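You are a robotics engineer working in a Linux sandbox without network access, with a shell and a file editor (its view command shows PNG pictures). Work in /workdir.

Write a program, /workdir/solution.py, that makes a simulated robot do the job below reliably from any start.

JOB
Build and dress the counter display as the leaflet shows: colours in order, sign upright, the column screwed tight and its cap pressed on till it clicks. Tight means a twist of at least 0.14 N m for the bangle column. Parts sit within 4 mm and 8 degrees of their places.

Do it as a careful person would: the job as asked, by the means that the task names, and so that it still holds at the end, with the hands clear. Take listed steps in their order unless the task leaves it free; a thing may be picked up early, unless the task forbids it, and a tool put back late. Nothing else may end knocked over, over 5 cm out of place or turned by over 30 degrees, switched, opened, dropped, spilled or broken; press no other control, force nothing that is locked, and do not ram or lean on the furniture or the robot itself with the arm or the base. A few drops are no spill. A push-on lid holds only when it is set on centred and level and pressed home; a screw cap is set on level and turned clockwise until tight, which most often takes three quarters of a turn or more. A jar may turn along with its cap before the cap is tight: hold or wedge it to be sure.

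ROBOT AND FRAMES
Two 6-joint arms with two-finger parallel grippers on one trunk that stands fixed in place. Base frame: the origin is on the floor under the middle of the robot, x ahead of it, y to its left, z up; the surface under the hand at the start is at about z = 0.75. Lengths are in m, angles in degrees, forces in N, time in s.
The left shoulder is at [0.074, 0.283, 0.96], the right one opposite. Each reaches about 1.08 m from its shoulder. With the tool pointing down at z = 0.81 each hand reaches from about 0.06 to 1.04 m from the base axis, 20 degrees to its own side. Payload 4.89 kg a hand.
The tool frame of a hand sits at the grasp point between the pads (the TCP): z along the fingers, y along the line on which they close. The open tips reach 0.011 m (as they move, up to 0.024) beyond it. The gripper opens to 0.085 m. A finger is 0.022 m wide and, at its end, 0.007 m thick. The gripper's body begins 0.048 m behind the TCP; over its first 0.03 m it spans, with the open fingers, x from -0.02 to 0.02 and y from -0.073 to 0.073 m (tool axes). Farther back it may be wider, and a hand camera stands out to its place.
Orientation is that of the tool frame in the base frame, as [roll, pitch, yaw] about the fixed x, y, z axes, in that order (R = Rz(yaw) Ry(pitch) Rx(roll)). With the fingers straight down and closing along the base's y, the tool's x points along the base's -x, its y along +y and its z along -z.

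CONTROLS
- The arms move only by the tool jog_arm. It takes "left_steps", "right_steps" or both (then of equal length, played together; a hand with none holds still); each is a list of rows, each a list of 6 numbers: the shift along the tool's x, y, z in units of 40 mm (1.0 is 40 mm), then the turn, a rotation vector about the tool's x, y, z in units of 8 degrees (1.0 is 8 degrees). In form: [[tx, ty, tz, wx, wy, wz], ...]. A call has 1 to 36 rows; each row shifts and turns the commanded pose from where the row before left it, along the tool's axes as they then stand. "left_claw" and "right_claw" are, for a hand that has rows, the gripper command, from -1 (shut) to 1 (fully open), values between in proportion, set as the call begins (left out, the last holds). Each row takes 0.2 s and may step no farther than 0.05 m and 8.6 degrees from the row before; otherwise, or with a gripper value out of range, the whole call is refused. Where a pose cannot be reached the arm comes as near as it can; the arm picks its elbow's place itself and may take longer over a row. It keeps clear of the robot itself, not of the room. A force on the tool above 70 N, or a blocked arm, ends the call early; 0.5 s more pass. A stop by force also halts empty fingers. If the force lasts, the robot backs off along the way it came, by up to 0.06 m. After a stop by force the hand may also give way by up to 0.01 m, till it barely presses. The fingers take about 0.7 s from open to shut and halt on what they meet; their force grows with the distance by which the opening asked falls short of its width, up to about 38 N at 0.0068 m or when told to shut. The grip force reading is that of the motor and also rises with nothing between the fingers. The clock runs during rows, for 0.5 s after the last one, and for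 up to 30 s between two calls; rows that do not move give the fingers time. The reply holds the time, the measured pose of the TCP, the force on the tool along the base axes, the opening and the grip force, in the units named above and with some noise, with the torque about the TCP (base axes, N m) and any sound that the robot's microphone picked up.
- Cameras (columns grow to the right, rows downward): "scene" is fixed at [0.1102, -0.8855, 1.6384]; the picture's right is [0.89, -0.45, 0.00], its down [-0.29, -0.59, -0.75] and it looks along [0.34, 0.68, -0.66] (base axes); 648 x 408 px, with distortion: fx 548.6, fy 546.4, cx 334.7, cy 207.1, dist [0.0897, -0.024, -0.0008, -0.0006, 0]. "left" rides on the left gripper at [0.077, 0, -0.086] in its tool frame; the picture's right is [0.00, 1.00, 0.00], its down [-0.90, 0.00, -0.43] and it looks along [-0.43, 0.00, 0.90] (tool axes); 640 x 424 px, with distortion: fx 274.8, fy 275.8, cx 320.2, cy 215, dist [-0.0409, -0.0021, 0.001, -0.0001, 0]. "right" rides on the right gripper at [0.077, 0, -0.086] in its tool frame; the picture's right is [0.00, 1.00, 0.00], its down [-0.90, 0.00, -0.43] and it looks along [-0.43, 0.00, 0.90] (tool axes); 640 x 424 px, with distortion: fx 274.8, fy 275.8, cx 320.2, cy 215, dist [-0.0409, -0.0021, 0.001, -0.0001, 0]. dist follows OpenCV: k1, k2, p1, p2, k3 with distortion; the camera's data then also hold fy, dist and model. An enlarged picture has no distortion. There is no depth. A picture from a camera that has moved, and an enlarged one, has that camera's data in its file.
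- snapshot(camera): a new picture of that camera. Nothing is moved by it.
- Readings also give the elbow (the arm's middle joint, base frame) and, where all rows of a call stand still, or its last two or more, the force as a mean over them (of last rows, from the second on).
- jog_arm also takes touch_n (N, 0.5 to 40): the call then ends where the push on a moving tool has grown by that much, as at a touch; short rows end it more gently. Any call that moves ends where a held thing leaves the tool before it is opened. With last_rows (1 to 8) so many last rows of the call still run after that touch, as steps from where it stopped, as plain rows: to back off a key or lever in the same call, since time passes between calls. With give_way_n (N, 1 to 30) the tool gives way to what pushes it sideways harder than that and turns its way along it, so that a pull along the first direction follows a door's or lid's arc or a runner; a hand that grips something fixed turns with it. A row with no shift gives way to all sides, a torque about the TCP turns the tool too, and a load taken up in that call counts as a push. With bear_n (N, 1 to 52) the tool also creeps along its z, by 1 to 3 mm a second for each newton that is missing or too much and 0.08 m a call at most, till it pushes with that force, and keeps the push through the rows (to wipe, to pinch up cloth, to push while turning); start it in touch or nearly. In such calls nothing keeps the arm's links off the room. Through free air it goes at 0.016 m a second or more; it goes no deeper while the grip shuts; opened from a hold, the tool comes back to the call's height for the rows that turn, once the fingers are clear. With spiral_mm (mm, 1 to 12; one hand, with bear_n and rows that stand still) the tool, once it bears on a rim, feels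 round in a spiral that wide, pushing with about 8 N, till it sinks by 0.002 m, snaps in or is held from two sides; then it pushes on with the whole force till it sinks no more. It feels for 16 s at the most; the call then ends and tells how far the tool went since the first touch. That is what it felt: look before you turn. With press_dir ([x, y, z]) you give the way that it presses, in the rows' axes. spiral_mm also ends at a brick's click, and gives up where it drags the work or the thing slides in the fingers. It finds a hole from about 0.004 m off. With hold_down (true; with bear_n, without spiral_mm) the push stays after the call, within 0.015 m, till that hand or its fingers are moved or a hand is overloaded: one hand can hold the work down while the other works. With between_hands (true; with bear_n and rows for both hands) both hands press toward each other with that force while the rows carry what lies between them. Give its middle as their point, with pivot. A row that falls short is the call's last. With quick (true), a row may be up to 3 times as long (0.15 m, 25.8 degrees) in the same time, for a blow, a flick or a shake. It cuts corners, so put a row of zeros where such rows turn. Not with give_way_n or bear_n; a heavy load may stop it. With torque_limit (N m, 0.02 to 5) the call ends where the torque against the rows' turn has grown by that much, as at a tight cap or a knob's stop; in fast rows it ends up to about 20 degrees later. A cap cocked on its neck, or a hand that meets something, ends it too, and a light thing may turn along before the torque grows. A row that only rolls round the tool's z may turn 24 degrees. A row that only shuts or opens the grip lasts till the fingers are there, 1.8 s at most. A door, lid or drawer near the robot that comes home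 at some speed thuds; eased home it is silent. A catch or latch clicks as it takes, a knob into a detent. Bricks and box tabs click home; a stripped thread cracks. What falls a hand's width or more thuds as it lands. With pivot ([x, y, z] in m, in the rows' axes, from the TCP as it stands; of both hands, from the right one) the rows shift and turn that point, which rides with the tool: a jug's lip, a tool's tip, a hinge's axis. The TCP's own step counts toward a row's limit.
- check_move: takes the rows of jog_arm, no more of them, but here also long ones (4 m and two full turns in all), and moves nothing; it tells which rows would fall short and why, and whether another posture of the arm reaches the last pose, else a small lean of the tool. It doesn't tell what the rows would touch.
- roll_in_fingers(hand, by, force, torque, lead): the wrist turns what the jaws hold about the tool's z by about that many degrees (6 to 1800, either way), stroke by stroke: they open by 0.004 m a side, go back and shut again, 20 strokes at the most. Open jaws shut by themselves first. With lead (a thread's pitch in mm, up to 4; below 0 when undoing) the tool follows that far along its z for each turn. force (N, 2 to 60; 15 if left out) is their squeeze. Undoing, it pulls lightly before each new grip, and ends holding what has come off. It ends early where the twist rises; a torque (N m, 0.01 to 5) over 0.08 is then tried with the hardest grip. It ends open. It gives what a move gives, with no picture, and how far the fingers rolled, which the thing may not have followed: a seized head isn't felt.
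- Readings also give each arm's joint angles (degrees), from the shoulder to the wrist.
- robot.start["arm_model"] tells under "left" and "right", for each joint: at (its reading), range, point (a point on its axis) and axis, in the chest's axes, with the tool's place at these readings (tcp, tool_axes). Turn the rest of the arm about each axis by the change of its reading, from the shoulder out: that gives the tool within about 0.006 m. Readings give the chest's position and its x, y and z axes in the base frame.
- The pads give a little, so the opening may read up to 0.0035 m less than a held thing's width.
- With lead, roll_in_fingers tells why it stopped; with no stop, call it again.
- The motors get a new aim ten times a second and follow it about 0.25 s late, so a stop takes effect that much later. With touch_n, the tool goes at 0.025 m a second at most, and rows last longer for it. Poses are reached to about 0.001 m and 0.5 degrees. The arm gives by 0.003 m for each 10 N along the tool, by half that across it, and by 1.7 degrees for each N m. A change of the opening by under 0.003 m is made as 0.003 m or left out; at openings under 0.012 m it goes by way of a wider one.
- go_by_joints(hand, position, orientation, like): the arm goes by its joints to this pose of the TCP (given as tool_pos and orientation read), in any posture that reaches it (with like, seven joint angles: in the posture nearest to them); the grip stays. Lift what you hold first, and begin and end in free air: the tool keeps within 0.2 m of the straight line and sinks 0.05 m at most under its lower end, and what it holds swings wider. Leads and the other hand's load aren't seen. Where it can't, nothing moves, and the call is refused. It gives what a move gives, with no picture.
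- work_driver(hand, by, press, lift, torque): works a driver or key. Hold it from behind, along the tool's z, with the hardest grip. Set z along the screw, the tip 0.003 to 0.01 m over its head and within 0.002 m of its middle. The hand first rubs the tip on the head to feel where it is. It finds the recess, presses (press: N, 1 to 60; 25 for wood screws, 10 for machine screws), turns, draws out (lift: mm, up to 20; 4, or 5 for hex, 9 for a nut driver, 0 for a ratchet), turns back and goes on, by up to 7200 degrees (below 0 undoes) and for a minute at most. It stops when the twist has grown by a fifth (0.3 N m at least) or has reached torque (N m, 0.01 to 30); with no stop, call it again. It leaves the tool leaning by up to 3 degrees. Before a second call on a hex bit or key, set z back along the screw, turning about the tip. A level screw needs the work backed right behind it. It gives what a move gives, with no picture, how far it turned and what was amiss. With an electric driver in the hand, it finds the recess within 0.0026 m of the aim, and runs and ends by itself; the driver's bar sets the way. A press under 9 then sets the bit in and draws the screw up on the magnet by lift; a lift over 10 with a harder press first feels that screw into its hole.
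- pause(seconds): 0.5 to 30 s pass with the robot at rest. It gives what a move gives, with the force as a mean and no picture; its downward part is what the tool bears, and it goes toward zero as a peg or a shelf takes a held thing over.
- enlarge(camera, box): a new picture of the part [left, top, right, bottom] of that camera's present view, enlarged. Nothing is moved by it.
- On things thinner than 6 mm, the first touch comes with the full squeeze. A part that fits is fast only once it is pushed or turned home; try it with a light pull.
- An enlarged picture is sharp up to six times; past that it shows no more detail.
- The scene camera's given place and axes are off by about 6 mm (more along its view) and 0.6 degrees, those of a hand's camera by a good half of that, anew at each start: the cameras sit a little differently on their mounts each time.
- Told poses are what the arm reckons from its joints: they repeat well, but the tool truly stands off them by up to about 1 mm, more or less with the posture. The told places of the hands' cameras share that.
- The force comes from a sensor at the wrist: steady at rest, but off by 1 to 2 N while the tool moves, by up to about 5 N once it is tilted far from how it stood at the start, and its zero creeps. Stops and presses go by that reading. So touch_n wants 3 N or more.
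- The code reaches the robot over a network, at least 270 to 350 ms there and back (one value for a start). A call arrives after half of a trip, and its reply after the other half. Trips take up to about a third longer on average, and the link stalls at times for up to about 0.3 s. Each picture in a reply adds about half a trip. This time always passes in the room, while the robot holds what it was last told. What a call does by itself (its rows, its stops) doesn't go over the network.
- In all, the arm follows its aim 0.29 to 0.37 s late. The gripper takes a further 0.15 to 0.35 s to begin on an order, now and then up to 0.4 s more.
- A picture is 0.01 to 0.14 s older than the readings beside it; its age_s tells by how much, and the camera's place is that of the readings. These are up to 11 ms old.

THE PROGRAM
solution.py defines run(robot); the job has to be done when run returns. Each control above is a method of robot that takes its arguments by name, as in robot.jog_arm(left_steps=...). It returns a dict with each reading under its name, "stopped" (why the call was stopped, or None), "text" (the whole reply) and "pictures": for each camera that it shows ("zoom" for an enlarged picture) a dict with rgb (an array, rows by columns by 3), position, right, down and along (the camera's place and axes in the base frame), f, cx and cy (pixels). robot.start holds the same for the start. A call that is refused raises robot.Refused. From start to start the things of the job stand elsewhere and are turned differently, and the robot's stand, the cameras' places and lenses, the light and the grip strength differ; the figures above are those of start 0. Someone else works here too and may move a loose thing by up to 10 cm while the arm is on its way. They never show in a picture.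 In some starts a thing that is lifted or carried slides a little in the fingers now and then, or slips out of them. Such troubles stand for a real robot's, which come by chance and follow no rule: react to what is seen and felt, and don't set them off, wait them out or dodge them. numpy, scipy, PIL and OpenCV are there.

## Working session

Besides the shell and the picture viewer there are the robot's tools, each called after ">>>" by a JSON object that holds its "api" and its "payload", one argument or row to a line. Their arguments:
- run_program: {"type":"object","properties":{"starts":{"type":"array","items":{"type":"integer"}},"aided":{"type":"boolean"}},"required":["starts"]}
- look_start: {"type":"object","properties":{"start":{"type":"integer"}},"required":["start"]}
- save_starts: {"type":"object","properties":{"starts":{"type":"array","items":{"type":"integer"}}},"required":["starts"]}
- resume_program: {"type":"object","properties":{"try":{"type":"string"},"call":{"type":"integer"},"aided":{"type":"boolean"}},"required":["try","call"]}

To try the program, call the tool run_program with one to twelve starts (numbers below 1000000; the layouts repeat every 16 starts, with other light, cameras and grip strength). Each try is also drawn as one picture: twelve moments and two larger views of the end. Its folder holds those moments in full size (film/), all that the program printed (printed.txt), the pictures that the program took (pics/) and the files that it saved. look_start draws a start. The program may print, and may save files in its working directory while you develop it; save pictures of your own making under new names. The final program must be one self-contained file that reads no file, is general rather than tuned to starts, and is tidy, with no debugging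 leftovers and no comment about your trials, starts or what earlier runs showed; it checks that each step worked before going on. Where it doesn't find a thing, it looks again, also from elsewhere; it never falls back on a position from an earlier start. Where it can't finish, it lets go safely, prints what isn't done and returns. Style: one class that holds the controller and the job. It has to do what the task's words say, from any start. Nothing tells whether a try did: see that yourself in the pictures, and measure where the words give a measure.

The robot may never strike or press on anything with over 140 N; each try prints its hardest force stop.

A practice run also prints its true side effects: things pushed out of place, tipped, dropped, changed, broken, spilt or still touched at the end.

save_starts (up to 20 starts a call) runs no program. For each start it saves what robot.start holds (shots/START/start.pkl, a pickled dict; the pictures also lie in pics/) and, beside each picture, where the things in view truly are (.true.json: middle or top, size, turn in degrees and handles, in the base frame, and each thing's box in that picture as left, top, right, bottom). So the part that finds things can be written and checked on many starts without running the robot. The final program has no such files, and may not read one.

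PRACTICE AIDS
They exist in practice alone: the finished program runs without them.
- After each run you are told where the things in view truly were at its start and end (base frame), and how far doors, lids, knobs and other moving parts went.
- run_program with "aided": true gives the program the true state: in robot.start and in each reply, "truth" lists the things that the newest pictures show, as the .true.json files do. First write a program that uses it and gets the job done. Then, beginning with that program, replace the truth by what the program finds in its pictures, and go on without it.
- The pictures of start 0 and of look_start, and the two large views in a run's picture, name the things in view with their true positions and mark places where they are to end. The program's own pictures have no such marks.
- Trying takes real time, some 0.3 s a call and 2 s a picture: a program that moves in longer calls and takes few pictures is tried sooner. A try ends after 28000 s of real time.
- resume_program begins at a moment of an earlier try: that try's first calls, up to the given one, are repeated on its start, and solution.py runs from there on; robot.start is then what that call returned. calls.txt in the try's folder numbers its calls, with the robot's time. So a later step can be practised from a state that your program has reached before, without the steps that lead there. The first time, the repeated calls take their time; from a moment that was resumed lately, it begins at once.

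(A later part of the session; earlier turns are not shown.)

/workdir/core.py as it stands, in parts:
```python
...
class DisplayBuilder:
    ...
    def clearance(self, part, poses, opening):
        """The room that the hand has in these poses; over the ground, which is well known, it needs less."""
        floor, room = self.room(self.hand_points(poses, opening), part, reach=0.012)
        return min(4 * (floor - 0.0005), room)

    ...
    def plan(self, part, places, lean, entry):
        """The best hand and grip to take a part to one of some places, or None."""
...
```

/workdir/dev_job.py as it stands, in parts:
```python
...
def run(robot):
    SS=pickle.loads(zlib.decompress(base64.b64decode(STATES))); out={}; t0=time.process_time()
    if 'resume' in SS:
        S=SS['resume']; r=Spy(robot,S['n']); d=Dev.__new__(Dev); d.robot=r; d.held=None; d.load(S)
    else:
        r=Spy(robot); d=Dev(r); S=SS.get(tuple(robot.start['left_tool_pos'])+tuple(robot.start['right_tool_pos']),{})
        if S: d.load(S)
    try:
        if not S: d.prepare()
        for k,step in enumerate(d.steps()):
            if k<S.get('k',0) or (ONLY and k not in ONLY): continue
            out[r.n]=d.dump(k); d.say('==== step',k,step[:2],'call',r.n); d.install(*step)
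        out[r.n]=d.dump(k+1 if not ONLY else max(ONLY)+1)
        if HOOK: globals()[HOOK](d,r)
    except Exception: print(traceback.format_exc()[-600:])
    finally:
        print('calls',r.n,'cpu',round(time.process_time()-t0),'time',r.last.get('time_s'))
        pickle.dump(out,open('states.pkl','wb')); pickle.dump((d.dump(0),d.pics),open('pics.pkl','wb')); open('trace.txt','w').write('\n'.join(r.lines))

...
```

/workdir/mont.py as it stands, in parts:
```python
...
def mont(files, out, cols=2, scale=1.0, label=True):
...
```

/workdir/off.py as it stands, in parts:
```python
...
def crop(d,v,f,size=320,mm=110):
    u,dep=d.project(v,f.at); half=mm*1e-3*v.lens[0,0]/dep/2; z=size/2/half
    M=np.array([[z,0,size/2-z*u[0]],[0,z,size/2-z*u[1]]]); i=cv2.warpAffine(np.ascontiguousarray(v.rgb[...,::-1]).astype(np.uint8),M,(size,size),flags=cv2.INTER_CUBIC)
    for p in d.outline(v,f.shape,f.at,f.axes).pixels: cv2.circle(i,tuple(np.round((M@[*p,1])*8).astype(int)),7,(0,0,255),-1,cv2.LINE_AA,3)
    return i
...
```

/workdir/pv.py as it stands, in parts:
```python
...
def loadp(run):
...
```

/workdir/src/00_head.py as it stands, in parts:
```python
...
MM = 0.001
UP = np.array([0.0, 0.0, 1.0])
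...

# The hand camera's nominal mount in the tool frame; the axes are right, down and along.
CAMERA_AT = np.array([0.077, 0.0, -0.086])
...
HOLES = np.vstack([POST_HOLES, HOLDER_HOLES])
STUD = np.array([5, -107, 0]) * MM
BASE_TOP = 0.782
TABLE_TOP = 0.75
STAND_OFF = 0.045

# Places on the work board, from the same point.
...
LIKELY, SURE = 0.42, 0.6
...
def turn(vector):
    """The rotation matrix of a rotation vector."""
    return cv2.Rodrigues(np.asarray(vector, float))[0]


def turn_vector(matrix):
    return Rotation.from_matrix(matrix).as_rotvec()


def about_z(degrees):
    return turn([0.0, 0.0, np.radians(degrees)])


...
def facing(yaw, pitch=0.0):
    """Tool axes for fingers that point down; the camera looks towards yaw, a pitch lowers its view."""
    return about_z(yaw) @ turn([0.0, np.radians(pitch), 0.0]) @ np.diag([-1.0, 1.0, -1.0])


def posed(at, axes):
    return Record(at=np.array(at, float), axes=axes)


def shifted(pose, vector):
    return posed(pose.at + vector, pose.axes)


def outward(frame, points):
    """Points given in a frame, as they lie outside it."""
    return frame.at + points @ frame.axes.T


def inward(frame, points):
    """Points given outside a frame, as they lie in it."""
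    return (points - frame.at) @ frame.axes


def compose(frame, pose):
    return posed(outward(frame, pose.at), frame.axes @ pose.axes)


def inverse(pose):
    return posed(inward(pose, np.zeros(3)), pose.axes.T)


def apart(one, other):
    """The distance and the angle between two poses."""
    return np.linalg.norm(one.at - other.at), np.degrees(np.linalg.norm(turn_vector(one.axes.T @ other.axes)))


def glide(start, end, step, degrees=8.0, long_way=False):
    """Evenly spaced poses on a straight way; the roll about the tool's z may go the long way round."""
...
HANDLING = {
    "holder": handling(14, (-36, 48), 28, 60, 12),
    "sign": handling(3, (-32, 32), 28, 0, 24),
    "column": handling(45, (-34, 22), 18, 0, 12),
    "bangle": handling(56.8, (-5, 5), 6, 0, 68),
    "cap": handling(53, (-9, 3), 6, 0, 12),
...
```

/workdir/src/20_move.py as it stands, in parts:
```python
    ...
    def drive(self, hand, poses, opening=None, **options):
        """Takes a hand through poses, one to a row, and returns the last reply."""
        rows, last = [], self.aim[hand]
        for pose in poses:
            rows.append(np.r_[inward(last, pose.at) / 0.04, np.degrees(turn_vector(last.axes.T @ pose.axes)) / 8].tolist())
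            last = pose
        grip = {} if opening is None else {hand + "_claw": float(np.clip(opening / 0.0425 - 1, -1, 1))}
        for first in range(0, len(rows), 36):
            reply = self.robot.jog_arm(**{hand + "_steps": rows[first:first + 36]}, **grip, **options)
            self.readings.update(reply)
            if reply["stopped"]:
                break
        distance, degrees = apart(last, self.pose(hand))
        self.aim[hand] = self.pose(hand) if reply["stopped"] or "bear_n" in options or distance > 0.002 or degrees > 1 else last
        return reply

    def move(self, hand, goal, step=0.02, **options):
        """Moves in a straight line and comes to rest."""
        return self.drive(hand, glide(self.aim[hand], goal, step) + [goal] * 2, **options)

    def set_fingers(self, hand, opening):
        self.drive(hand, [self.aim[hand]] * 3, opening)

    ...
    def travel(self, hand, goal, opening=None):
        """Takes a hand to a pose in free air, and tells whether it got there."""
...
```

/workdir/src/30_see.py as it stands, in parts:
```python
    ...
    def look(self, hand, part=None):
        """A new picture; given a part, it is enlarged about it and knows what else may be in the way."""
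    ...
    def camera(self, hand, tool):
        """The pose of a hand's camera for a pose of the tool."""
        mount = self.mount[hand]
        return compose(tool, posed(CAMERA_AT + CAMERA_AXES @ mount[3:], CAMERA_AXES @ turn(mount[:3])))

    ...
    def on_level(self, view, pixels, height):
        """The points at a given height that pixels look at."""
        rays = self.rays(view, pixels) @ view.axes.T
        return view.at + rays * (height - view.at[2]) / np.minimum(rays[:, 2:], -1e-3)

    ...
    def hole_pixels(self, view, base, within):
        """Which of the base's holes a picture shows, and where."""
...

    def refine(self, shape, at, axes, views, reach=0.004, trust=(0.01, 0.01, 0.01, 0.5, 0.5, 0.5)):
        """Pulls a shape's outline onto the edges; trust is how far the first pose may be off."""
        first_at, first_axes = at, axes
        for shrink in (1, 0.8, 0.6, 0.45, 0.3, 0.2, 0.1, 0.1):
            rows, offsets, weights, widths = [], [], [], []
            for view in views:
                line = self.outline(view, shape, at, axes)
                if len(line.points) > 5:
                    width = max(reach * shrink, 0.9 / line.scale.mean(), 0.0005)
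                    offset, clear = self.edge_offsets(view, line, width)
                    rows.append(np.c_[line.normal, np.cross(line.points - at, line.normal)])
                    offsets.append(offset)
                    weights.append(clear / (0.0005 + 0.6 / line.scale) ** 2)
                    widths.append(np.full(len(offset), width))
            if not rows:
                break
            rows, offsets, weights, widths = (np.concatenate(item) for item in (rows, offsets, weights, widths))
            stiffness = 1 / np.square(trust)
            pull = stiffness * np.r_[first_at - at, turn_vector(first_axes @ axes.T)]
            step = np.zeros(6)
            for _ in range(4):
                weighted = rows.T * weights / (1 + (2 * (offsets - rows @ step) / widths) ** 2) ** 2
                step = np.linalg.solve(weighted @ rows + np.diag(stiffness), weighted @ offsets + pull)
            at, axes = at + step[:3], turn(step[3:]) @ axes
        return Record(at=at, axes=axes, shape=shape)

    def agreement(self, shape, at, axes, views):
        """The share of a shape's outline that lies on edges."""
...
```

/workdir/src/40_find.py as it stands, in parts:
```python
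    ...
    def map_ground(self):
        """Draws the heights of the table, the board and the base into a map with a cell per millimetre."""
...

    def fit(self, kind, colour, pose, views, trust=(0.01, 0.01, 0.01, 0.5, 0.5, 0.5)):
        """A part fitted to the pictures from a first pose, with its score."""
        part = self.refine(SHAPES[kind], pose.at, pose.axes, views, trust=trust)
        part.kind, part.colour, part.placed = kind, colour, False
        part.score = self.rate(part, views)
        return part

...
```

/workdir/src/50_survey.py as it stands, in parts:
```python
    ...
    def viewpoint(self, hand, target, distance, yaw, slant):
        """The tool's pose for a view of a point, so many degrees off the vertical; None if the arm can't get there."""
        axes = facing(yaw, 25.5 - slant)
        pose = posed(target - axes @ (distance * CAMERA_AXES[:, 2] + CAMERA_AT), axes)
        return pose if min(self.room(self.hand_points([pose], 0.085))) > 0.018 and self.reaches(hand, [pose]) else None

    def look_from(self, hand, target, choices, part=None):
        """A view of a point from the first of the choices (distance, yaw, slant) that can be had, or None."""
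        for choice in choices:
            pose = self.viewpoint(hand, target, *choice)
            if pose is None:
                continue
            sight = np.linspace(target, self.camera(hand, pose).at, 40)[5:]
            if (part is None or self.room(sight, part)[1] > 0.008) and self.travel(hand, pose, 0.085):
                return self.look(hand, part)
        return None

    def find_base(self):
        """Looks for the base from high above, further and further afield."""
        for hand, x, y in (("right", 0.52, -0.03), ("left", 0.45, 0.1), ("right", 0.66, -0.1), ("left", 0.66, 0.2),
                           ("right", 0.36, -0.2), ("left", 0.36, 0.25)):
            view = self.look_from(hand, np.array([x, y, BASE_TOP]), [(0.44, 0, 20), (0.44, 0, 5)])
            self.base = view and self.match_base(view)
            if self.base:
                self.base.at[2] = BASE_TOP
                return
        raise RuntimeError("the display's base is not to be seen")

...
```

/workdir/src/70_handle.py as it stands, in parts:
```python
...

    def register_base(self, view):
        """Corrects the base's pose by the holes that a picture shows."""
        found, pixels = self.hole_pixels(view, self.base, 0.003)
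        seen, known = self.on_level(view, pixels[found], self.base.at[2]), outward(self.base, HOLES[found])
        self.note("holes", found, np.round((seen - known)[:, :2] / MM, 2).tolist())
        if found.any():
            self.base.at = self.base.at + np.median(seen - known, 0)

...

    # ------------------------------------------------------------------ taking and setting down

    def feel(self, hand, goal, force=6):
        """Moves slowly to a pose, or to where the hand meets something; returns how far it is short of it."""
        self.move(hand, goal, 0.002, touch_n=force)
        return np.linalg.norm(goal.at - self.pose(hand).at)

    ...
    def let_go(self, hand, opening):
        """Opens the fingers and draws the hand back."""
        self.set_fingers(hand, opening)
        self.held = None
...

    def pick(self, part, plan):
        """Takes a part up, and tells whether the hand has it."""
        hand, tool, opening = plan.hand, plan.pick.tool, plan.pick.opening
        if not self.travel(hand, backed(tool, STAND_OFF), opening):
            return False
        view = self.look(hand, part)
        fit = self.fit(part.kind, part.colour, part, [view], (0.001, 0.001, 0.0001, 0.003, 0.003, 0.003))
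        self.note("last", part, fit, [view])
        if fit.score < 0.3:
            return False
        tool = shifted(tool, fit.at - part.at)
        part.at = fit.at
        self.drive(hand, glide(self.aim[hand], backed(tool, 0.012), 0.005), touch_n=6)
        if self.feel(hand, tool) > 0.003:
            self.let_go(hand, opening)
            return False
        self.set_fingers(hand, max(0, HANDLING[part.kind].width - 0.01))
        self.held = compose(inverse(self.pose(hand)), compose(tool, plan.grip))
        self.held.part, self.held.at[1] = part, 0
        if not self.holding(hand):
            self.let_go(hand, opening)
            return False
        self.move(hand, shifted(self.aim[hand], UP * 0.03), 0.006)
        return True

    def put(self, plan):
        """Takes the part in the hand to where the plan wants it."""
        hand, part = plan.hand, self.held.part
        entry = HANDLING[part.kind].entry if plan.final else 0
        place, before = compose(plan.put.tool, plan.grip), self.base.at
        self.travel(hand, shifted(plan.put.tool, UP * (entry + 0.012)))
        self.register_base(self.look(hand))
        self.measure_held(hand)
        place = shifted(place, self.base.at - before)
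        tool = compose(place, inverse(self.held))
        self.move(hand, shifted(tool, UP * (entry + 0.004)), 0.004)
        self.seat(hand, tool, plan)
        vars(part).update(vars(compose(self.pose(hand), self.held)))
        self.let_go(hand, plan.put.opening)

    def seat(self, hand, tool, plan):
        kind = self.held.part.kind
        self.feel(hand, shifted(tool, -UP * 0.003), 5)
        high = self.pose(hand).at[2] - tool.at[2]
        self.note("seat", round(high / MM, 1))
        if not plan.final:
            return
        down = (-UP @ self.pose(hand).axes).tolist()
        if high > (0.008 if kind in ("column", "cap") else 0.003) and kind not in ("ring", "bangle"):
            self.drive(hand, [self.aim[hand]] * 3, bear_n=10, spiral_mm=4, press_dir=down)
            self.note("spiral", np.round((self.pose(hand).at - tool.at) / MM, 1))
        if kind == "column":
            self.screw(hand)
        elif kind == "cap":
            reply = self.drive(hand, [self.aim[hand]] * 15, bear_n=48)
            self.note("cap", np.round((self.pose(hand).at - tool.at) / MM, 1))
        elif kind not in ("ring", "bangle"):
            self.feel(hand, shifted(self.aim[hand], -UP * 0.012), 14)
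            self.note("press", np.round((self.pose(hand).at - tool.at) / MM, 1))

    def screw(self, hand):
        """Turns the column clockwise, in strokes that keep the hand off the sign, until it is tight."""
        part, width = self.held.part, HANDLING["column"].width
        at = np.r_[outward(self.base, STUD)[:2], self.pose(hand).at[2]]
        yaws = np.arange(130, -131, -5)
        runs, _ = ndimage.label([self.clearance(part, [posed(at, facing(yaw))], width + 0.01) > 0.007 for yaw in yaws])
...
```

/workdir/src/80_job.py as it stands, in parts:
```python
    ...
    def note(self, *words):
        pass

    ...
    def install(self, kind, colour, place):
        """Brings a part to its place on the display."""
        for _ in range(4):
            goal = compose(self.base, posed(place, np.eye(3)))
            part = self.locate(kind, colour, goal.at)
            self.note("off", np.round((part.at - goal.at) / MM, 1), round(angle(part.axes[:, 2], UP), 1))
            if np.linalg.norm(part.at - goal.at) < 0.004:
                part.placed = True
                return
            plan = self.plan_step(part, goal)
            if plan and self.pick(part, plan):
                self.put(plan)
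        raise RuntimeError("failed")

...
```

View /workdir/runs/016_start16/film.png

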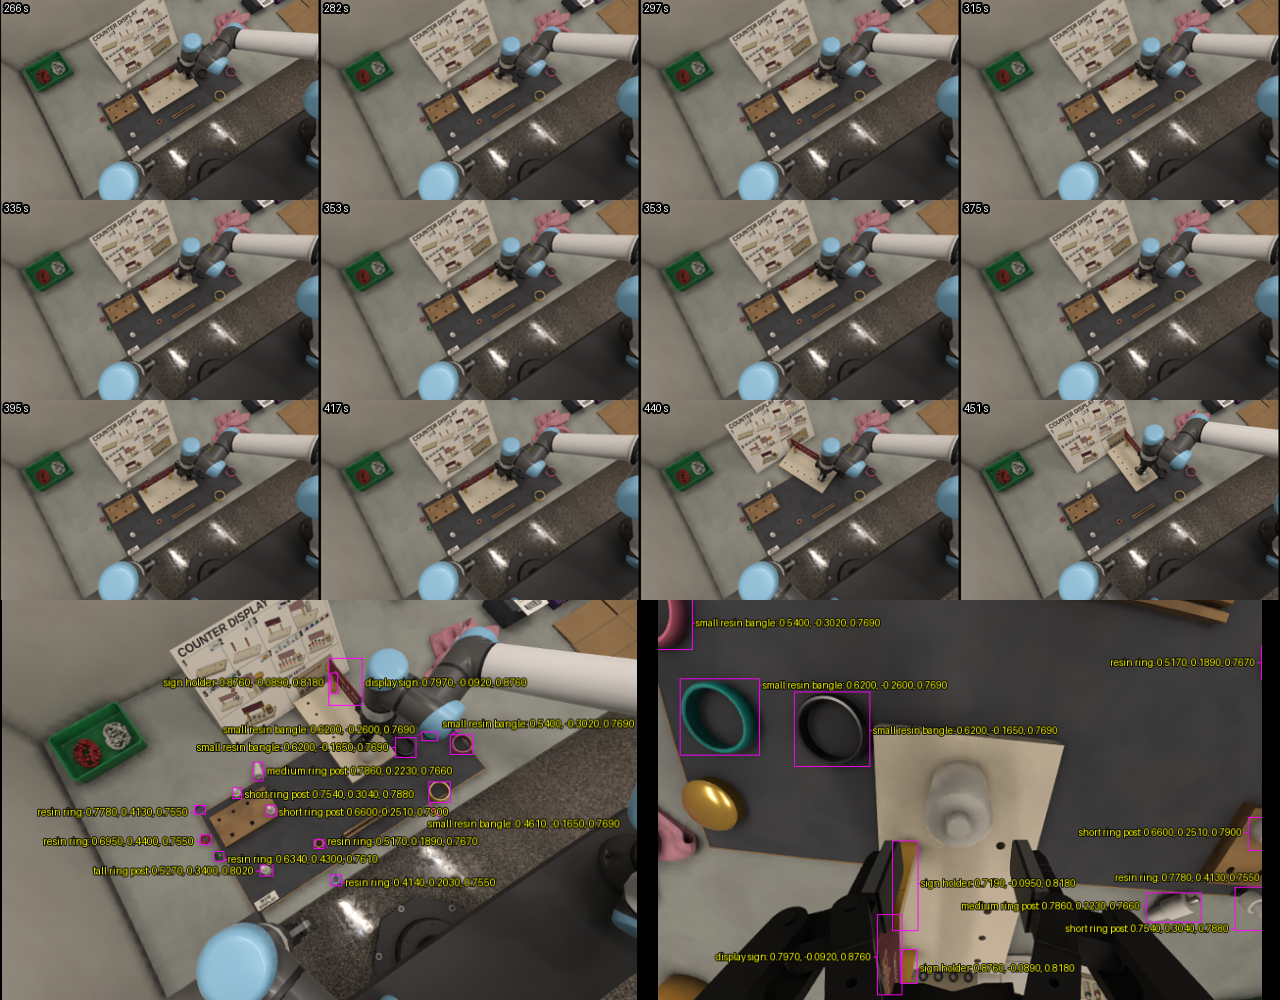

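```bash
cd /workdir && python3 - <<'E'
s=open('src/30_see.py').read()
s=s.replace('''    def refine(self, shape, at, axes, views, reach=0.004, trust=(0.01, 0.01, 0.01, 0.5, 0.5, 0.5)):
        """Pulls a shape's outline onto the edges; trust is how far the first pose may be off."""
        first_at, first_axes = at, axes
''','''    def refine(self, shape, at, axes, views, reach=0.004, trust=(0.01, 0.01, 0.01, 0.5, 0.5, 0.5), frame=np.eye(3)):
        """Pulls a shape's outline onto the edges; trust is how far the first pose may be off, along a frame's axes."""
        first_at, first_axes, frames = at, axes, np.kron(np.eye(2), frame)
        stiffness = frames / np.square(trust) @ frames.T
''')
s=s.replace('''            stiffness = 1 / np.square(trust)
            pull = stiffness * np.r_''','''            pull = stiffness @ np.r_''').replace("weighted @ rows + np.diag(stiffness)","weighted @ rows + stiffness")
open('src/30_see.py','w').write(s)
s=open('src/40_find.py').read()
s=s.replace("def fit(self, kind, colour, pose, views, trust=(0.01, 0.01, 0.01, 0.5, 0.5, 0.5)):","def fit(self, kind, colour, pose, views, **limits):").replace("pose.axes, views, trust=trust)","pose.axes, views, **limits)")
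open('src/40_find.py','w').write(s)

s=open('src/50_survey.py').read()
a=s.index('    def look_from('); b=s.index('    def find_base')
s=s[:a]+'''    def in_sight(self, part, eye):
        """Whether nothing stands between an eye and a part, save what the part sits on."""
        sight = np.linspace(part.at, eye, 40)[3:]
        return all(thing.shape.distance(inward(thing, sight)).min() > 0.008 for thing in self.parts + [self.leaflet]
                   if thing is not part and thing.shape.distance(inward(thing, part.at)) > 0.003)

    def look_from(self, hand, target, choices, part=None):
        """A view of a point from the first of the choices (distance, yaw, slant) that can be had, or None."""
        for choice in choices:
            pose = self.viewpoint(hand, target, *choice)
            if pose and (part is None or self.in_sight(part, self.camera(hand, pose).at)) and self.travel(hand, pose, 0.085):
                return self.look(hand, part)
        return None

'''+s[b:]
open('src/50_survey.py','w').write(s)

s=open('src/20_move.py').read()
s=s.replace('''        self.aim[hand] = self.pose(hand) if reply["stopped"] or "bear_n" in options or distance > 0.002 or degrees > 1 else last
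        return reply
''','''        self.aim[hand] = self.pose(hand) if reply["stopped"] or distance > 0.002 or degrees > 1 else last
        return reply

    def bear(self, hand, poses, force, **options):
        """Goes through poses while pushing down with a force, then takes the push off again."""
        reply = self.drive(hand, poses, bear_n=force, press_dir=(-UP @ self.aim[hand].axes).tolist(), **options)
        if not reply["stopped"]:
            self.aim[hand] = shifted(self.pose(hand), -UP * force * ARM_GIVE)
            self.move(hand, self.pose(hand), 0.004)
        return reply
''')
open('src/20_move.py','w').write(s)
s=open('src/00_head.py').read()
s=s.replace("STAND_OFF = 0.045\n","")
s=s.replace("# The hand camera's nominal","# How far the hand keeps from a part before and after a grip, and how far the arm gives for each newton.\nSTAND_OFF = 0.045\nARM_GIVE = 0.00042\n\n# The hand camera's nominal")
open('src/00_head.py','w').write(s)

s=open('src/70_handle.py').read()
a=s.index('    def register_base'); b=s.index('    # ------------------------------------------------------------------ taking and')
s=s[:a]+'''    def check_base(self):
        """Looks whether the base has shifted, and if so carries its pose, and all that is fitted to it, along."""
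        view = self.look_from(self.active, self.base.at, [(0.3, yaw, 8) for yaw in (0, 30, -30)] + [(0.36, 0, 20)])
        if view is None:
            return
        view.screens = [part for part in self.parts if part.at[2] > BASE_TOP]
        fits = [self.refine(self.base.shape, self.base.at, self.base.axes, [view], reach, (0.02, 0.02, 1e-5, 1e-4, 1e-4, 0.2))
                for reach in (0.003, 0.012, 0.03)]
        scores = [self.agreement(fit.shape, fit.at, fit.axes, [view]) for fit in fits]
        fit = fits[np.argmax(scores)]
        distance, degrees = apart(fit, self.base)
        self.note("base", np.round(scores, 2), np.round((fit.at - self.base.at) / MM, 2), round(degrees, 2))
        if max(scores) > LIKELY and (distance > 0.001 or degrees > 0.4):
            change = compose(fit, inverse(self.base))
            for thing in [self.base] + [part for part in self.parts if part.placed]:
                vars(thing).update(vars(compose(change, thing)))
            self.map_ground()

    def hole_offset(self, view):
        """How far the holes that a picture shows lie from where they are expected."""
        found, pixels = self.hole_pixels(view, self.base, 0.003)
        offsets = self.on_level(view, pixels[found], self.base.at[2]) - outward(self.base, HOLES[found])
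        self.note("holes", np.flatnonzero(found), np.round(offsets[:, :2] / MM, 2).tolist())
        return np.median(offsets, 0) if len(offsets) > 1 else np.zeros(3)

    def measure_held(self, hand):
        """Finds how the part sits in the fingers, where it can shift and tip but stays in their plane."""
        tool, held, part = self.pose(hand), self.held, self.held.part
        vars(part).update(vars(compose(tool, held)))
        views = [self.look(hand, part)]
        steady = self.fit(part.kind, part.colour, part, views, trust=(0.001, 0.001, 2e-5, 1e-3, 1e-3, 1e-3), frame=tool.axes)
        slid = max((self.fit(part.kind, part.colour, compose(tool, posed(held.at + [x, 0, z], turn([0, tip, 0]) @ held.axes)),
                             views, trust=(0.005, 0.001, 0.005, 1e-3, 0.2, 1e-3), frame=tool.axes)
                    for x, z, tip in ((0, 0, 0), (0.005, 0, 0), (-0.005, 0, 0), (0, 0.005, 0), (0, 0.01, 0), (0, 0, 0.2), (0, 0, -0.2))),
                   key=lambda fit: fit.score)
        fit = slid if slid.score > 1.2 * steady.score else steady
        seen = compose(inverse(tool), fit)
        tip = turn_vector(seen.axes @ held.axes.T) * [0, 1, 0]
        other = compose(inverse(tool), slid)
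        self.note("held", part, fit, views, np.round((seen.at - held.at) / MM, 2), np.round(np.degrees(tip[1]), 1), "| steady",
                  round(steady.score, 2), "slid", round(slid.score, 2), np.round((other.at - held.at) / MM, 2),
                  np.round(np.degrees(turn_vector(other.axes @ held.axes.T)[1]), 1))
        held.at, held.axes = seen.at * [1, 0, 1], turn(tip) @ held.axes

'''+s[b:]
s=s.replace("[view], (0.001, 0.001, 0.0001, 0.003, 0.003, 0.003))","[view], trust=(0.001, 0.001, 2e-5, 1e-3, 1e-3, 1e-3))")
a=s.index('    def put(')
s=s[:a]+'''    def put(self, plan):
        """Takes the part in the hand to where the plan wants it."""
        hand, part = plan.hand, self.held.part
        entry = HANDLING[part.kind].entry if plan.final else 0
        place = compose(plan.put.tool, plan.grip)
        self.travel(hand, shifted(plan.put.tool, UP * (entry + 0.012)))
        if plan.final:
            place = shifted(place, self.hole_offset(self.look(hand)))
        self.measure_held(hand)
        tool = compose(place, inverse(self.held))
        self.move(hand, shifted(tool, UP * (entry + 0.004)), 0.004)
        self.seat(hand, tool, plan)
        vars(part).update(vars(compose(self.pose(hand), self.held)))
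        self.let_go(hand, plan.put.opening)
        if plan.final:
            self.check_base()

    def seat(self, hand, tool, plan):
        kind = self.held.part.kind

        def high():
            return self.pose(hand).at[2] - tool.at[2]

        self.feel(hand, shifted(tool, -UP * 0.003), 5)
        self.note("seat", round(high() / MM, 1))
        if not plan.final or kind in ("ring", "bangle"):
            return
        if high() < HANDLING[kind].entry - 0.0012:
            self.feel(hand, shifted(tool, -UP * 0.01), 12)
            self.note("push", np.round((self.pose(hand).at - tool.at) / MM, 1))
        else:
            self.bear(hand, [self.aim[hand]] * 3, 12, spiral_mm=3)
            self.note("spiral", np.round((self.pose(hand).at - tool.at) / MM, 1))
        if kind == "column":
            self.screw(hand)
        elif kind == "cap":
            reply = self.bear(hand, [self.aim[hand]] * 15, 48)
            self.note("cap", np.round((self.pose(hand).at - tool.at) / MM, 1))

    def screw(self, hand):
        """Turns the column clockwise, in strokes that keep the hand off the sign, until it is tight."""
        part, width = self.held.part, HANDLING["column"].width
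        at, yaws = outward(self.base, STUD + UP * 0.052), np.arange(130, -131, -5)
        runs, _ = ndimage.label([self.clearance(part, [posed(at, facing(yaw))], width + 0.01) > 0.006 for yaw in yaws])
        first, *_, last = yaws[runs == np.bincount(runs)[1:].argmax() + 1][:28]
        self.note("sector", first, last)
        at[:2] = outward(self.pose(hand), self.held.at)[:2]
        for stroke in range(30):
            self.set_fingers(hand, width + 0.01)
            self.move(hand, posed(at, self.aim[hand].axes), 0.005)
            self.move(hand, posed(at, facing(first)))
            slack = self.readings[hand + "_moment"][2]
            self.set_fingers(hand, width - 0.01)
            if self.bear(hand, glide(self.aim[hand], posed(at, facing(last)), 0.01, 4), 5, torque_limit=0.12)["stopped"]:
                for _ in range(12):
                    self.move(hand, posed(self.aim[hand].at, self.aim[hand].axes @ about_z(2)))
                    twist = self.readings[hand + "_moment"][2] - slack
                    if twist >= 0.22:
                        self.note("twist", stroke, round(twist, 2))
                        self.held.at = inward(self.pose(hand), outward(self.base, STUD + UP * 0.034))
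                        return True
        return False
'''
open('src/70_handle.py','w').write(s)
s=open('src/80_job.py').read()
s=s.replace("                part.placed = True\n","                part.placed = True\n                vars(part).update(vars(goal))\n")
s=s.replace("            self.note(\"off\"","            goal = compose(self.base, posed(place, np.eye(3)))\n            self.note(\"off\"")
open('src/80_job.py','w').write(s)
E
python3 build.py dev_job from=011_start16:68 VERBOSE=False; python3 -c "import solution"
cat > tr.sh <<'E'
#!/bin/bash
# tr.sh run [pattern]: notes of a run
grep '>>' /workdir/runs/$1/trace.txt | sed 's/   >> //; s/ None//; s/  */ /g' | grep -E "${2:-.}" | cut -c1-${3:-170}
E
chmod +x tr.sh
```

```text
(no output)
```

>>> {"api": "resume_program", "payload": {
  "try": "011_start16",
  "call": 68,
  "aided": true
}}

```text
start 16: the program ran to its end; ended at 1358 s after 492 calls; force stops 0; side effects: none; picture: runs/018_start16/film.png
truly, at the start (base frame, m): short ring post middle [0.754, 0.304, 0.788], turned 121.0 degrees; resin ring middle [0.695, 0.44, 0.755], turned 180.0 degrees; medium ring post middle [0.784, 0.223, 0.766], turned 24.0 degrees; resin ring middle [0.517, 0.189, 0.767], turned -147.0 degrees; tall ring post middle [0.527, 0.34, 0.802], turned -154.0 degrees; resin ring middle [0.634, 0.43, 0.761], turned 22.0 degrees; medium ring post middle [0.758, 0.106, 0.795], turned -136.0 degrees; resin ring middle [0.414, 0.203, 0.755], turned -84.0 degrees; short ring post middle [0.66, 0.251, 0.79], turned -90.0 degrees; resin ring middle [0.778, 0.413, 0.755], turned -86.0 degrees; sign holder middle [0.66, 0.37, 0.812], turned -90.0 degrees; sign holder middle [0.66, 0.31,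 0.812], turned -90.0 degrees; display sign middle [0.495, 0.05, 0.794], turned -90.0 degrees; small resin bangle middle [0.62, -0.26, 0.769], turned -90.0 degrees; small resin bangle middle [0.461, -0.165, 0.769], turned -129.0 degrees; small resin bangle middle [0.54, -0.302, 0.769], turned 76.0 degrees
truly, at the end (base frame, m): short ring post middle [0.605, 0.0, 0.796], turned 105.0 degrees; resin ring middle [0.605, 0.177, 0.801], turned 59.0 degrees; medium ring post middle [0.605, 0.044, 0.803], turned 79.0 degrees; resin ring middle [0.605, 0.132, 0.815], turned 173.0 degrees; tall ring post middle [0.605, 0.088, 0.81], turned 163.0 degrees; resin ring middle [0.605, 0.088, 0.829], turned 67.0 degrees; medium ring post middle [0.606, 0.132, 0.803], turned 38.0 degrees; resin ring middle [0.605, 0.044, 0.815], turned -124.0 degrees; short ring post middle [0.605, 0.176, 0.796], turned -94.0 degrees; resin ring middle [0.605, 0.0, 0.801], turned -143.0 degrees; sign holder middle [0.691, 0.009, 0.818], turned -90.0 degrees; sign holder middle [0.691, 0.166, 0.818], turned 90.0 degrees; display sign middle [0.691, 0.087, 0.876], turned -90.0 degrees; small resin bangle middle [0.652, -0.057, 0.789], turned -86.0 degrees; small resin bangle middle [0.652, -0.056, 0.803], turned -126.0 degrees; small resin bangle middle [0.651, -0.056, 0.817], turned 77.0 degrees
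calls 560 cpu 50 time 1357.2
```

```bash
cd /workdir && ./tr.sh 018_start16 'step|held|seat|push|spiral|cap|twist|sector|base|off' 150 | sed 's/\[ */[/g' | awk '{printf "%s%s", ($1=="====")?"\n":" ; ", $0}' | sed 's/==== step//; s/white//g'; echo; grep -E 'bear_n.: 48|sound|click' runs/018_start16/trace.txt | cut -c1-400
```

```text
 3 ('column', '') call 68 ; off [48.2 -94.7 -30.9] 90.2 ; held column  s0.39 tilt0.5 [0.25 -0.32 0. ] -0.0 | steady 0.39 slid 0.39 [0.14 -0.28 0.36] 0.8 ; seat -0.0 ; off [-144.6 8.3 -20. ] 0.0 ; held column  s0.74 tilt0.3 [0.08 -0.17 0. ] -0.0 | steady 0.74 slid 0.75 [-0.31 -0.16 0.35] 0.5 ; seat 3.9 ; push [0.2 -0.7 3.9] ; sector 115 -15 ; twist 8 0.22 ; base [0.75 0.76 0.77] [-0.04 1.25 0. ] 0.11 ; off [0.5 -2.1 -0. ] 0.0
 4 ('bangle', 'teal') call 177 ; off [-29.8 -204. -20. ] 0.0 ; held bangle teal s0.63 tilt0.1 err[-0.1 0.22 0.1 ] t0 [0.78 -0.15 -0. ] -0.0 | steady 0.63 slid 0.7 [0.81 -0.21 -0.62] -2.5 ; seat -3.0 ; base [0.73 0.73 0.75] [0.02 -0.3 0. ] 0.04 ; off [1.4 -1.2 -0. ] 0.0
 5 ('bangle', 'yellow') call 202 ; off [-188.7 -109.1 -34. ] 0.0 ; held bangle yellow s0.65 tilt0.3 err[-0.4 0.02 -0.4 ] t0 [0.29 -0.18 -0. ] -0.0 | steady 0.65 slid 0.7 [0.36 -0.19 -0.84] -2.2 ; seat -2.5 ; base [0.76 0.76 0.78] [-0.01 -0.27 0. ] 0.02 ; off [1.2 -0.9 -0.3] 1.1
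 6 ('bangle', 'pink') call 227 ; off [-110.1 -245.9 -48. ] 0.0 ; held bangle pink s0.64 tilt0.3 err[-0.4 0.2 0.41] t0 [0.32 -0.2 -0. ] -0.0 | steady 0.64 slid 0.7 [0.39 -0.23 -0.82] -2.0 ; seat 13.0 ; base [0.78 0.78 0.8 ] [0.18 -0.22 0. ] 0.06 ; off [0.4 -1.2 -0.4] 1.1
 7 ('bangle', 'black') call 254 ; off [-30.1 -109.1 -62. ] 0.0 ; held bangle black s0.66 tilt3.0 err[0.68 -0.62 -0.35] t0 [0.51 -0.36 0.76] -3.2 | steady 0.48 slid 0.66 [0.51 -0.36 0.76] -3.2 ; seat -2.9 ; base [0.78 0.78 0.79] [0.16 -0.12 0. ] 0.01 ; off [-0.5 -1.4 -0.4] 1.2
 8 ('cap', 'gold') call 279 ; inspect cap gold s0.79 tilt0.9 moved[-0.69 0.12 -0.3 ] ; off [54.2 -233.9 -77. ] 0.0 ; last cap gold s0.74 tilt0.0 moved[-0.42 -0.07 0. ] ; held cap gold s0.72 tilt0.2 [0.44 -0.12 0. ] 0.0 | steady 0.72 slid 0.75 [-0.16 -0.07 0.51] 0.5 ; seat 10.1 ; push [-0.1 -0.8 4.9] ; cap [1.9 -0.7 -5.5] ; base [0.75 0.76 0.77] [0.29 0.51 0. ] 0.02 ; inspect cap gold s0.75 tilt2.8 moved[-2.41 -0.15 8.76] ; off [-0. -1.9 3.2] 2.8
 9 ('short post', '') call 305 ; off [55.8 75.7 -6. ] 0.0 ; held short post  s0.68 tilt0.3 err[-0.1 -0.07 -0.2 ] t0 [-0.11 0.13 -0. ] 0.0 | steady 0.68 slid 0.68 [-0.31 0.15 0.22] 1.1 ; seat 0.2 ; push [0.9 0.5 0.2] ; base [0.79 0.79 0.8 ] [0.45 -0.08 0. ] 0.04 ; off [1.7 -0. -0. ] 0.0
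 10 ('short post', '') call 331 ; off [148.8 304.6 -8. ] 0.0 ; held short post  s0.51 tilt0.1 err[-0.16 0.44 -0.1 ] t0 [-0.21 0.21 -0. ] 0.0 | steady 0.51 slid 0.51 [0.06 0.21 -0.3 ] 0.3 ; seat -0.1 ; push [-0. 0.3 -0.1] ; base [0.76 0.76 0.77] [0.81 -0.15 0. ] 0.05 ; off [0.4 0.2 -0. ] 0.0
 11 ('medium post', '') call 355 ; off [154. -25.3 -8. ] 0.0 ; held medium post  s0.62 tilt0.2 err[0.38 0.46 0.1 ] t0 [-0.15 0.22 -0. ] 0.0 | steady 0.62 slid 0.65 [-0.76 0.27 0.6 ] 1.1 ; seat 0.1 ; push [1.1 -0.1 0.1] ; base [0.81 0.81 0.82] [0.55 -0.19 0. ] 0.09 ; off [0.7 0.2 -0. ] 0.0
 12 ('medium post', '') call 380 ; off [181.1 179.5 -36.9] 110.3 ; held medium post  s0.77 tilt89.8 err[0.2 -0.29 -0.03] t90 [-0.05 0.14 -0. ] -0.0 | steady 0.77 slid 0.78 [0.25 0.11 -0.38] -0.0 ; seat 0.2 ; off [-99.7 -93. -29.6] 90.4 ; held medium post  s0.64 tilt0.1 err[-0.04 0.52 0.76] t1 [0.13 0.21 0. ] 0.0 | steady 0.64 slid 0.64 [-0.62 0.21 0.8 ] 0.3 ; seat 0.9 ; push [0.5 0.2 0.8] ; base [0.79 0.79 0.81] [0.74 -0.2 0. ] 0.01 ; off [0.7 0. -0. ] 0.0
 13 ('tall post', '') call 420 ; off [-77.6 252.6 -8. ] 0.0 ; held tall post  s0.66 tilt0.0 err[0.05 -0.14 0.2 ] t0 [-0.44 0.09 -0. ] 0.0 | steady 0.66 slid 0.65 [-0.97 0.18 0.59] 1.3 ; seat 12.0 ; spiral [0.8 -0.2 -0.1] ; base [0.82 0.83 0.84] [0.69 -0.58 0. ] 0.0 ; off [0.7 0.2 -0. ] 0.0
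 14 ('ring', 'red') call 444 ; off [91.3 263.9 -46. ] 0.0 ; held ring red s0.76 tilt6.7 err[0.55 -0.34 -1.23] t0 [-1.08 0.27 1.33] -6.7 | steady 0.59 slid 0.76 [-1.08 0.27 1.33] -6.7 ; seat -0.2 ; base [0.79 0.79 0.8 ] [0.8 -0.4 0. ] 0.04 ; off [1. 0.7 0.1] 5.6
 15 ('ring', 'orange') call 467 ; off [-87.3 57.6 -48. ] 0.0 ; held ring orange s0.78 tilt6.0 err[1.45 -0.7 -1.72] t0 [-1.39 0.28 1.62] -6.3 | steady 0.58 slid 0.78 [-1.39 0.28 1.62] -6.3 ; seat 0.6 ; base [0.82 0.82 0.82] [0.91 -0.43 0. ] 0.03 ; off [-0.1 0.2 0.4] 3.7
 16 ('ring', 'green') call 490 ; off [28.8 343.4 -67.4] 31.9 ; held ring green s0.65 tilt0.3 err[-0.03 0.07 0.64] t3 [-0.21 0.04 -0. ] -0.0 | steady 0.65 slid 0.76 [-1.03 0.11 1.13] -5.9 ; seat 0.6 ; base [0.8 0.81 0.82] [-0. 0.25 0. ] 0.02 ; off [-0.1 0.2 0.1] 5.9
 17 ('ring', 'blue') call 513 ; off [-191.3 159.3 -60. ] 0.0 ; held ring blue s0.77 tilt6.4 err[1.04 -0.2 -1.56] t180 [-1.19 0.31 1.46] -6.3 | steady 0.6 slid 0.77 [-1.19 0.31 1.46] -6.3 ; seat -0.6 ; base [0.81 0.82 0.82] [-0. 0.15 0. ] 0.03 ; off [-0.8 0.4 0.3] 3.7
 18 ('ring', 'purple') call 536 ; off [172.1 413.4 -46. ] 0.0 ; held ring purple s0.76 tilt6.1 err[0.75 -0.73 -1.41] t0 [-0.82 0.2 1.21] -6.1 | steady 0.6 slid 0.76 [-0.82 0.2 1.21] -6.1 ; seat 0.0 ; base [0.79 0.8 0.8 ] [-0.25 0.18 0. ] 0.01 ; off [-1.2 0.6 0.1] 4.7
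#296 jog_arm right 15 {'bear_n': 48, 'press_dir': [-0.01, 0.01, 1.0]} p=[0.6536, -0.0575, 0.8581] F=[-7.1, -9.1, 47.2] M=[-0.05, 0.13, -0.05] w=0.0531 g=39.4  ['heard: snap']
```

View /workdir/runs/018_start16/film.png

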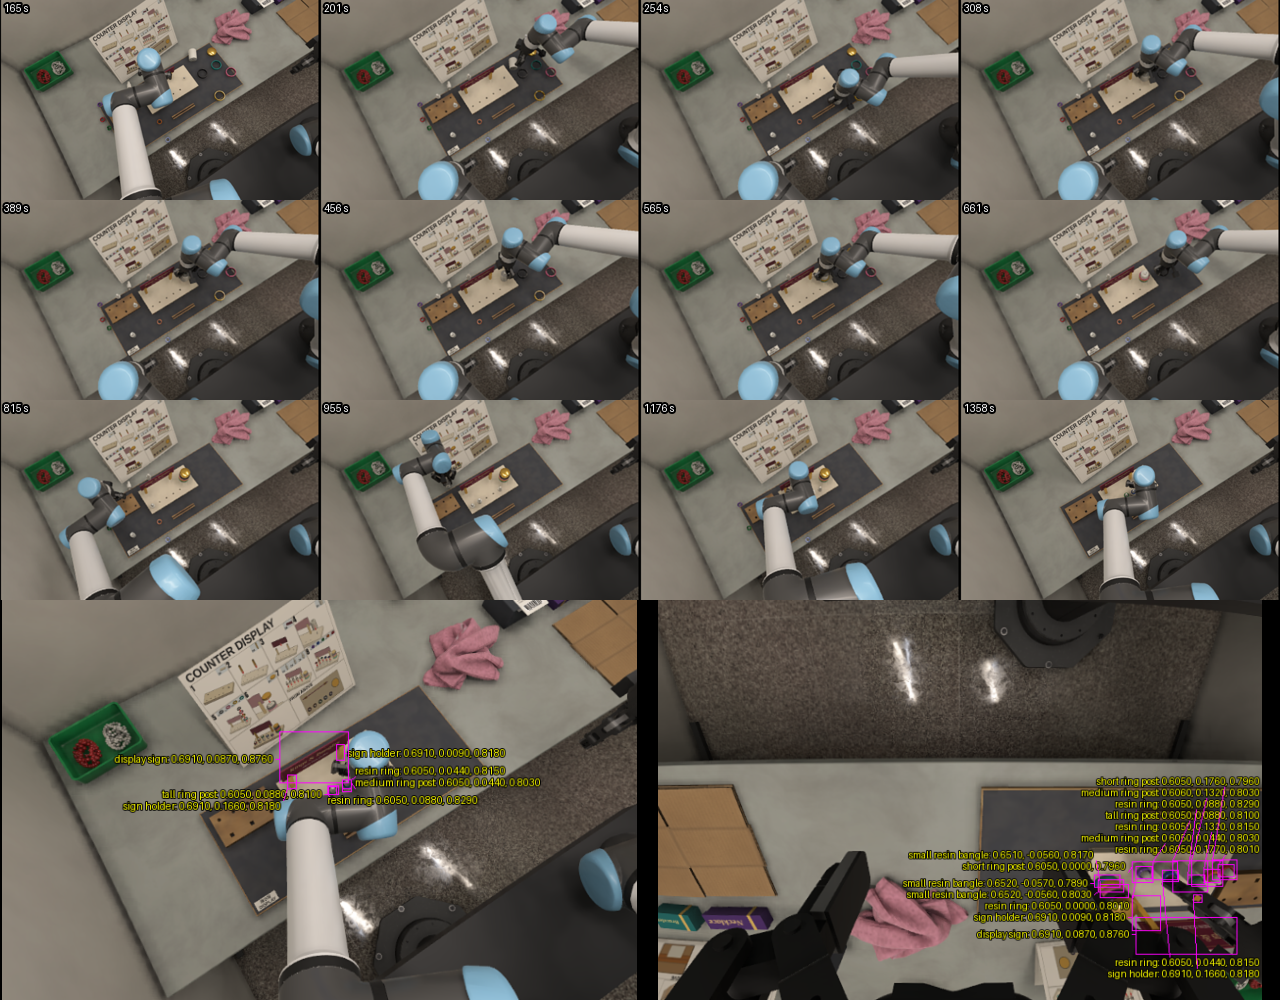

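```bash
cd /workdir; python3 - <<'E'
from pv import *
d,P=loadp('018_start16')
I=[]
def pick(kind,tag,k=0,col=None): return [p for p in P if p.fit.kind==kind and p.tag==tag and (col is None or p.fit.colour==col)][k]
for p,mm in ((pick('ring','inspect',0,'orange'),40),(pick('ring','held',0,'orange'),40),(pick('ring','inspect',2,'orange'),50),(pick('bangle','inspect',0,'yellow'),75),(pick('bangle','held',0,'yellow'),75),(pick('cap','inspect',0),70),(pick('cap','inspect',2),80),(pick('medium post','held',0),80)):
    I.append(crop(d,p.view,p.fit,480,mm))
mont(I,'v/a.png',4,1)
E
```

```text
(no output)
```

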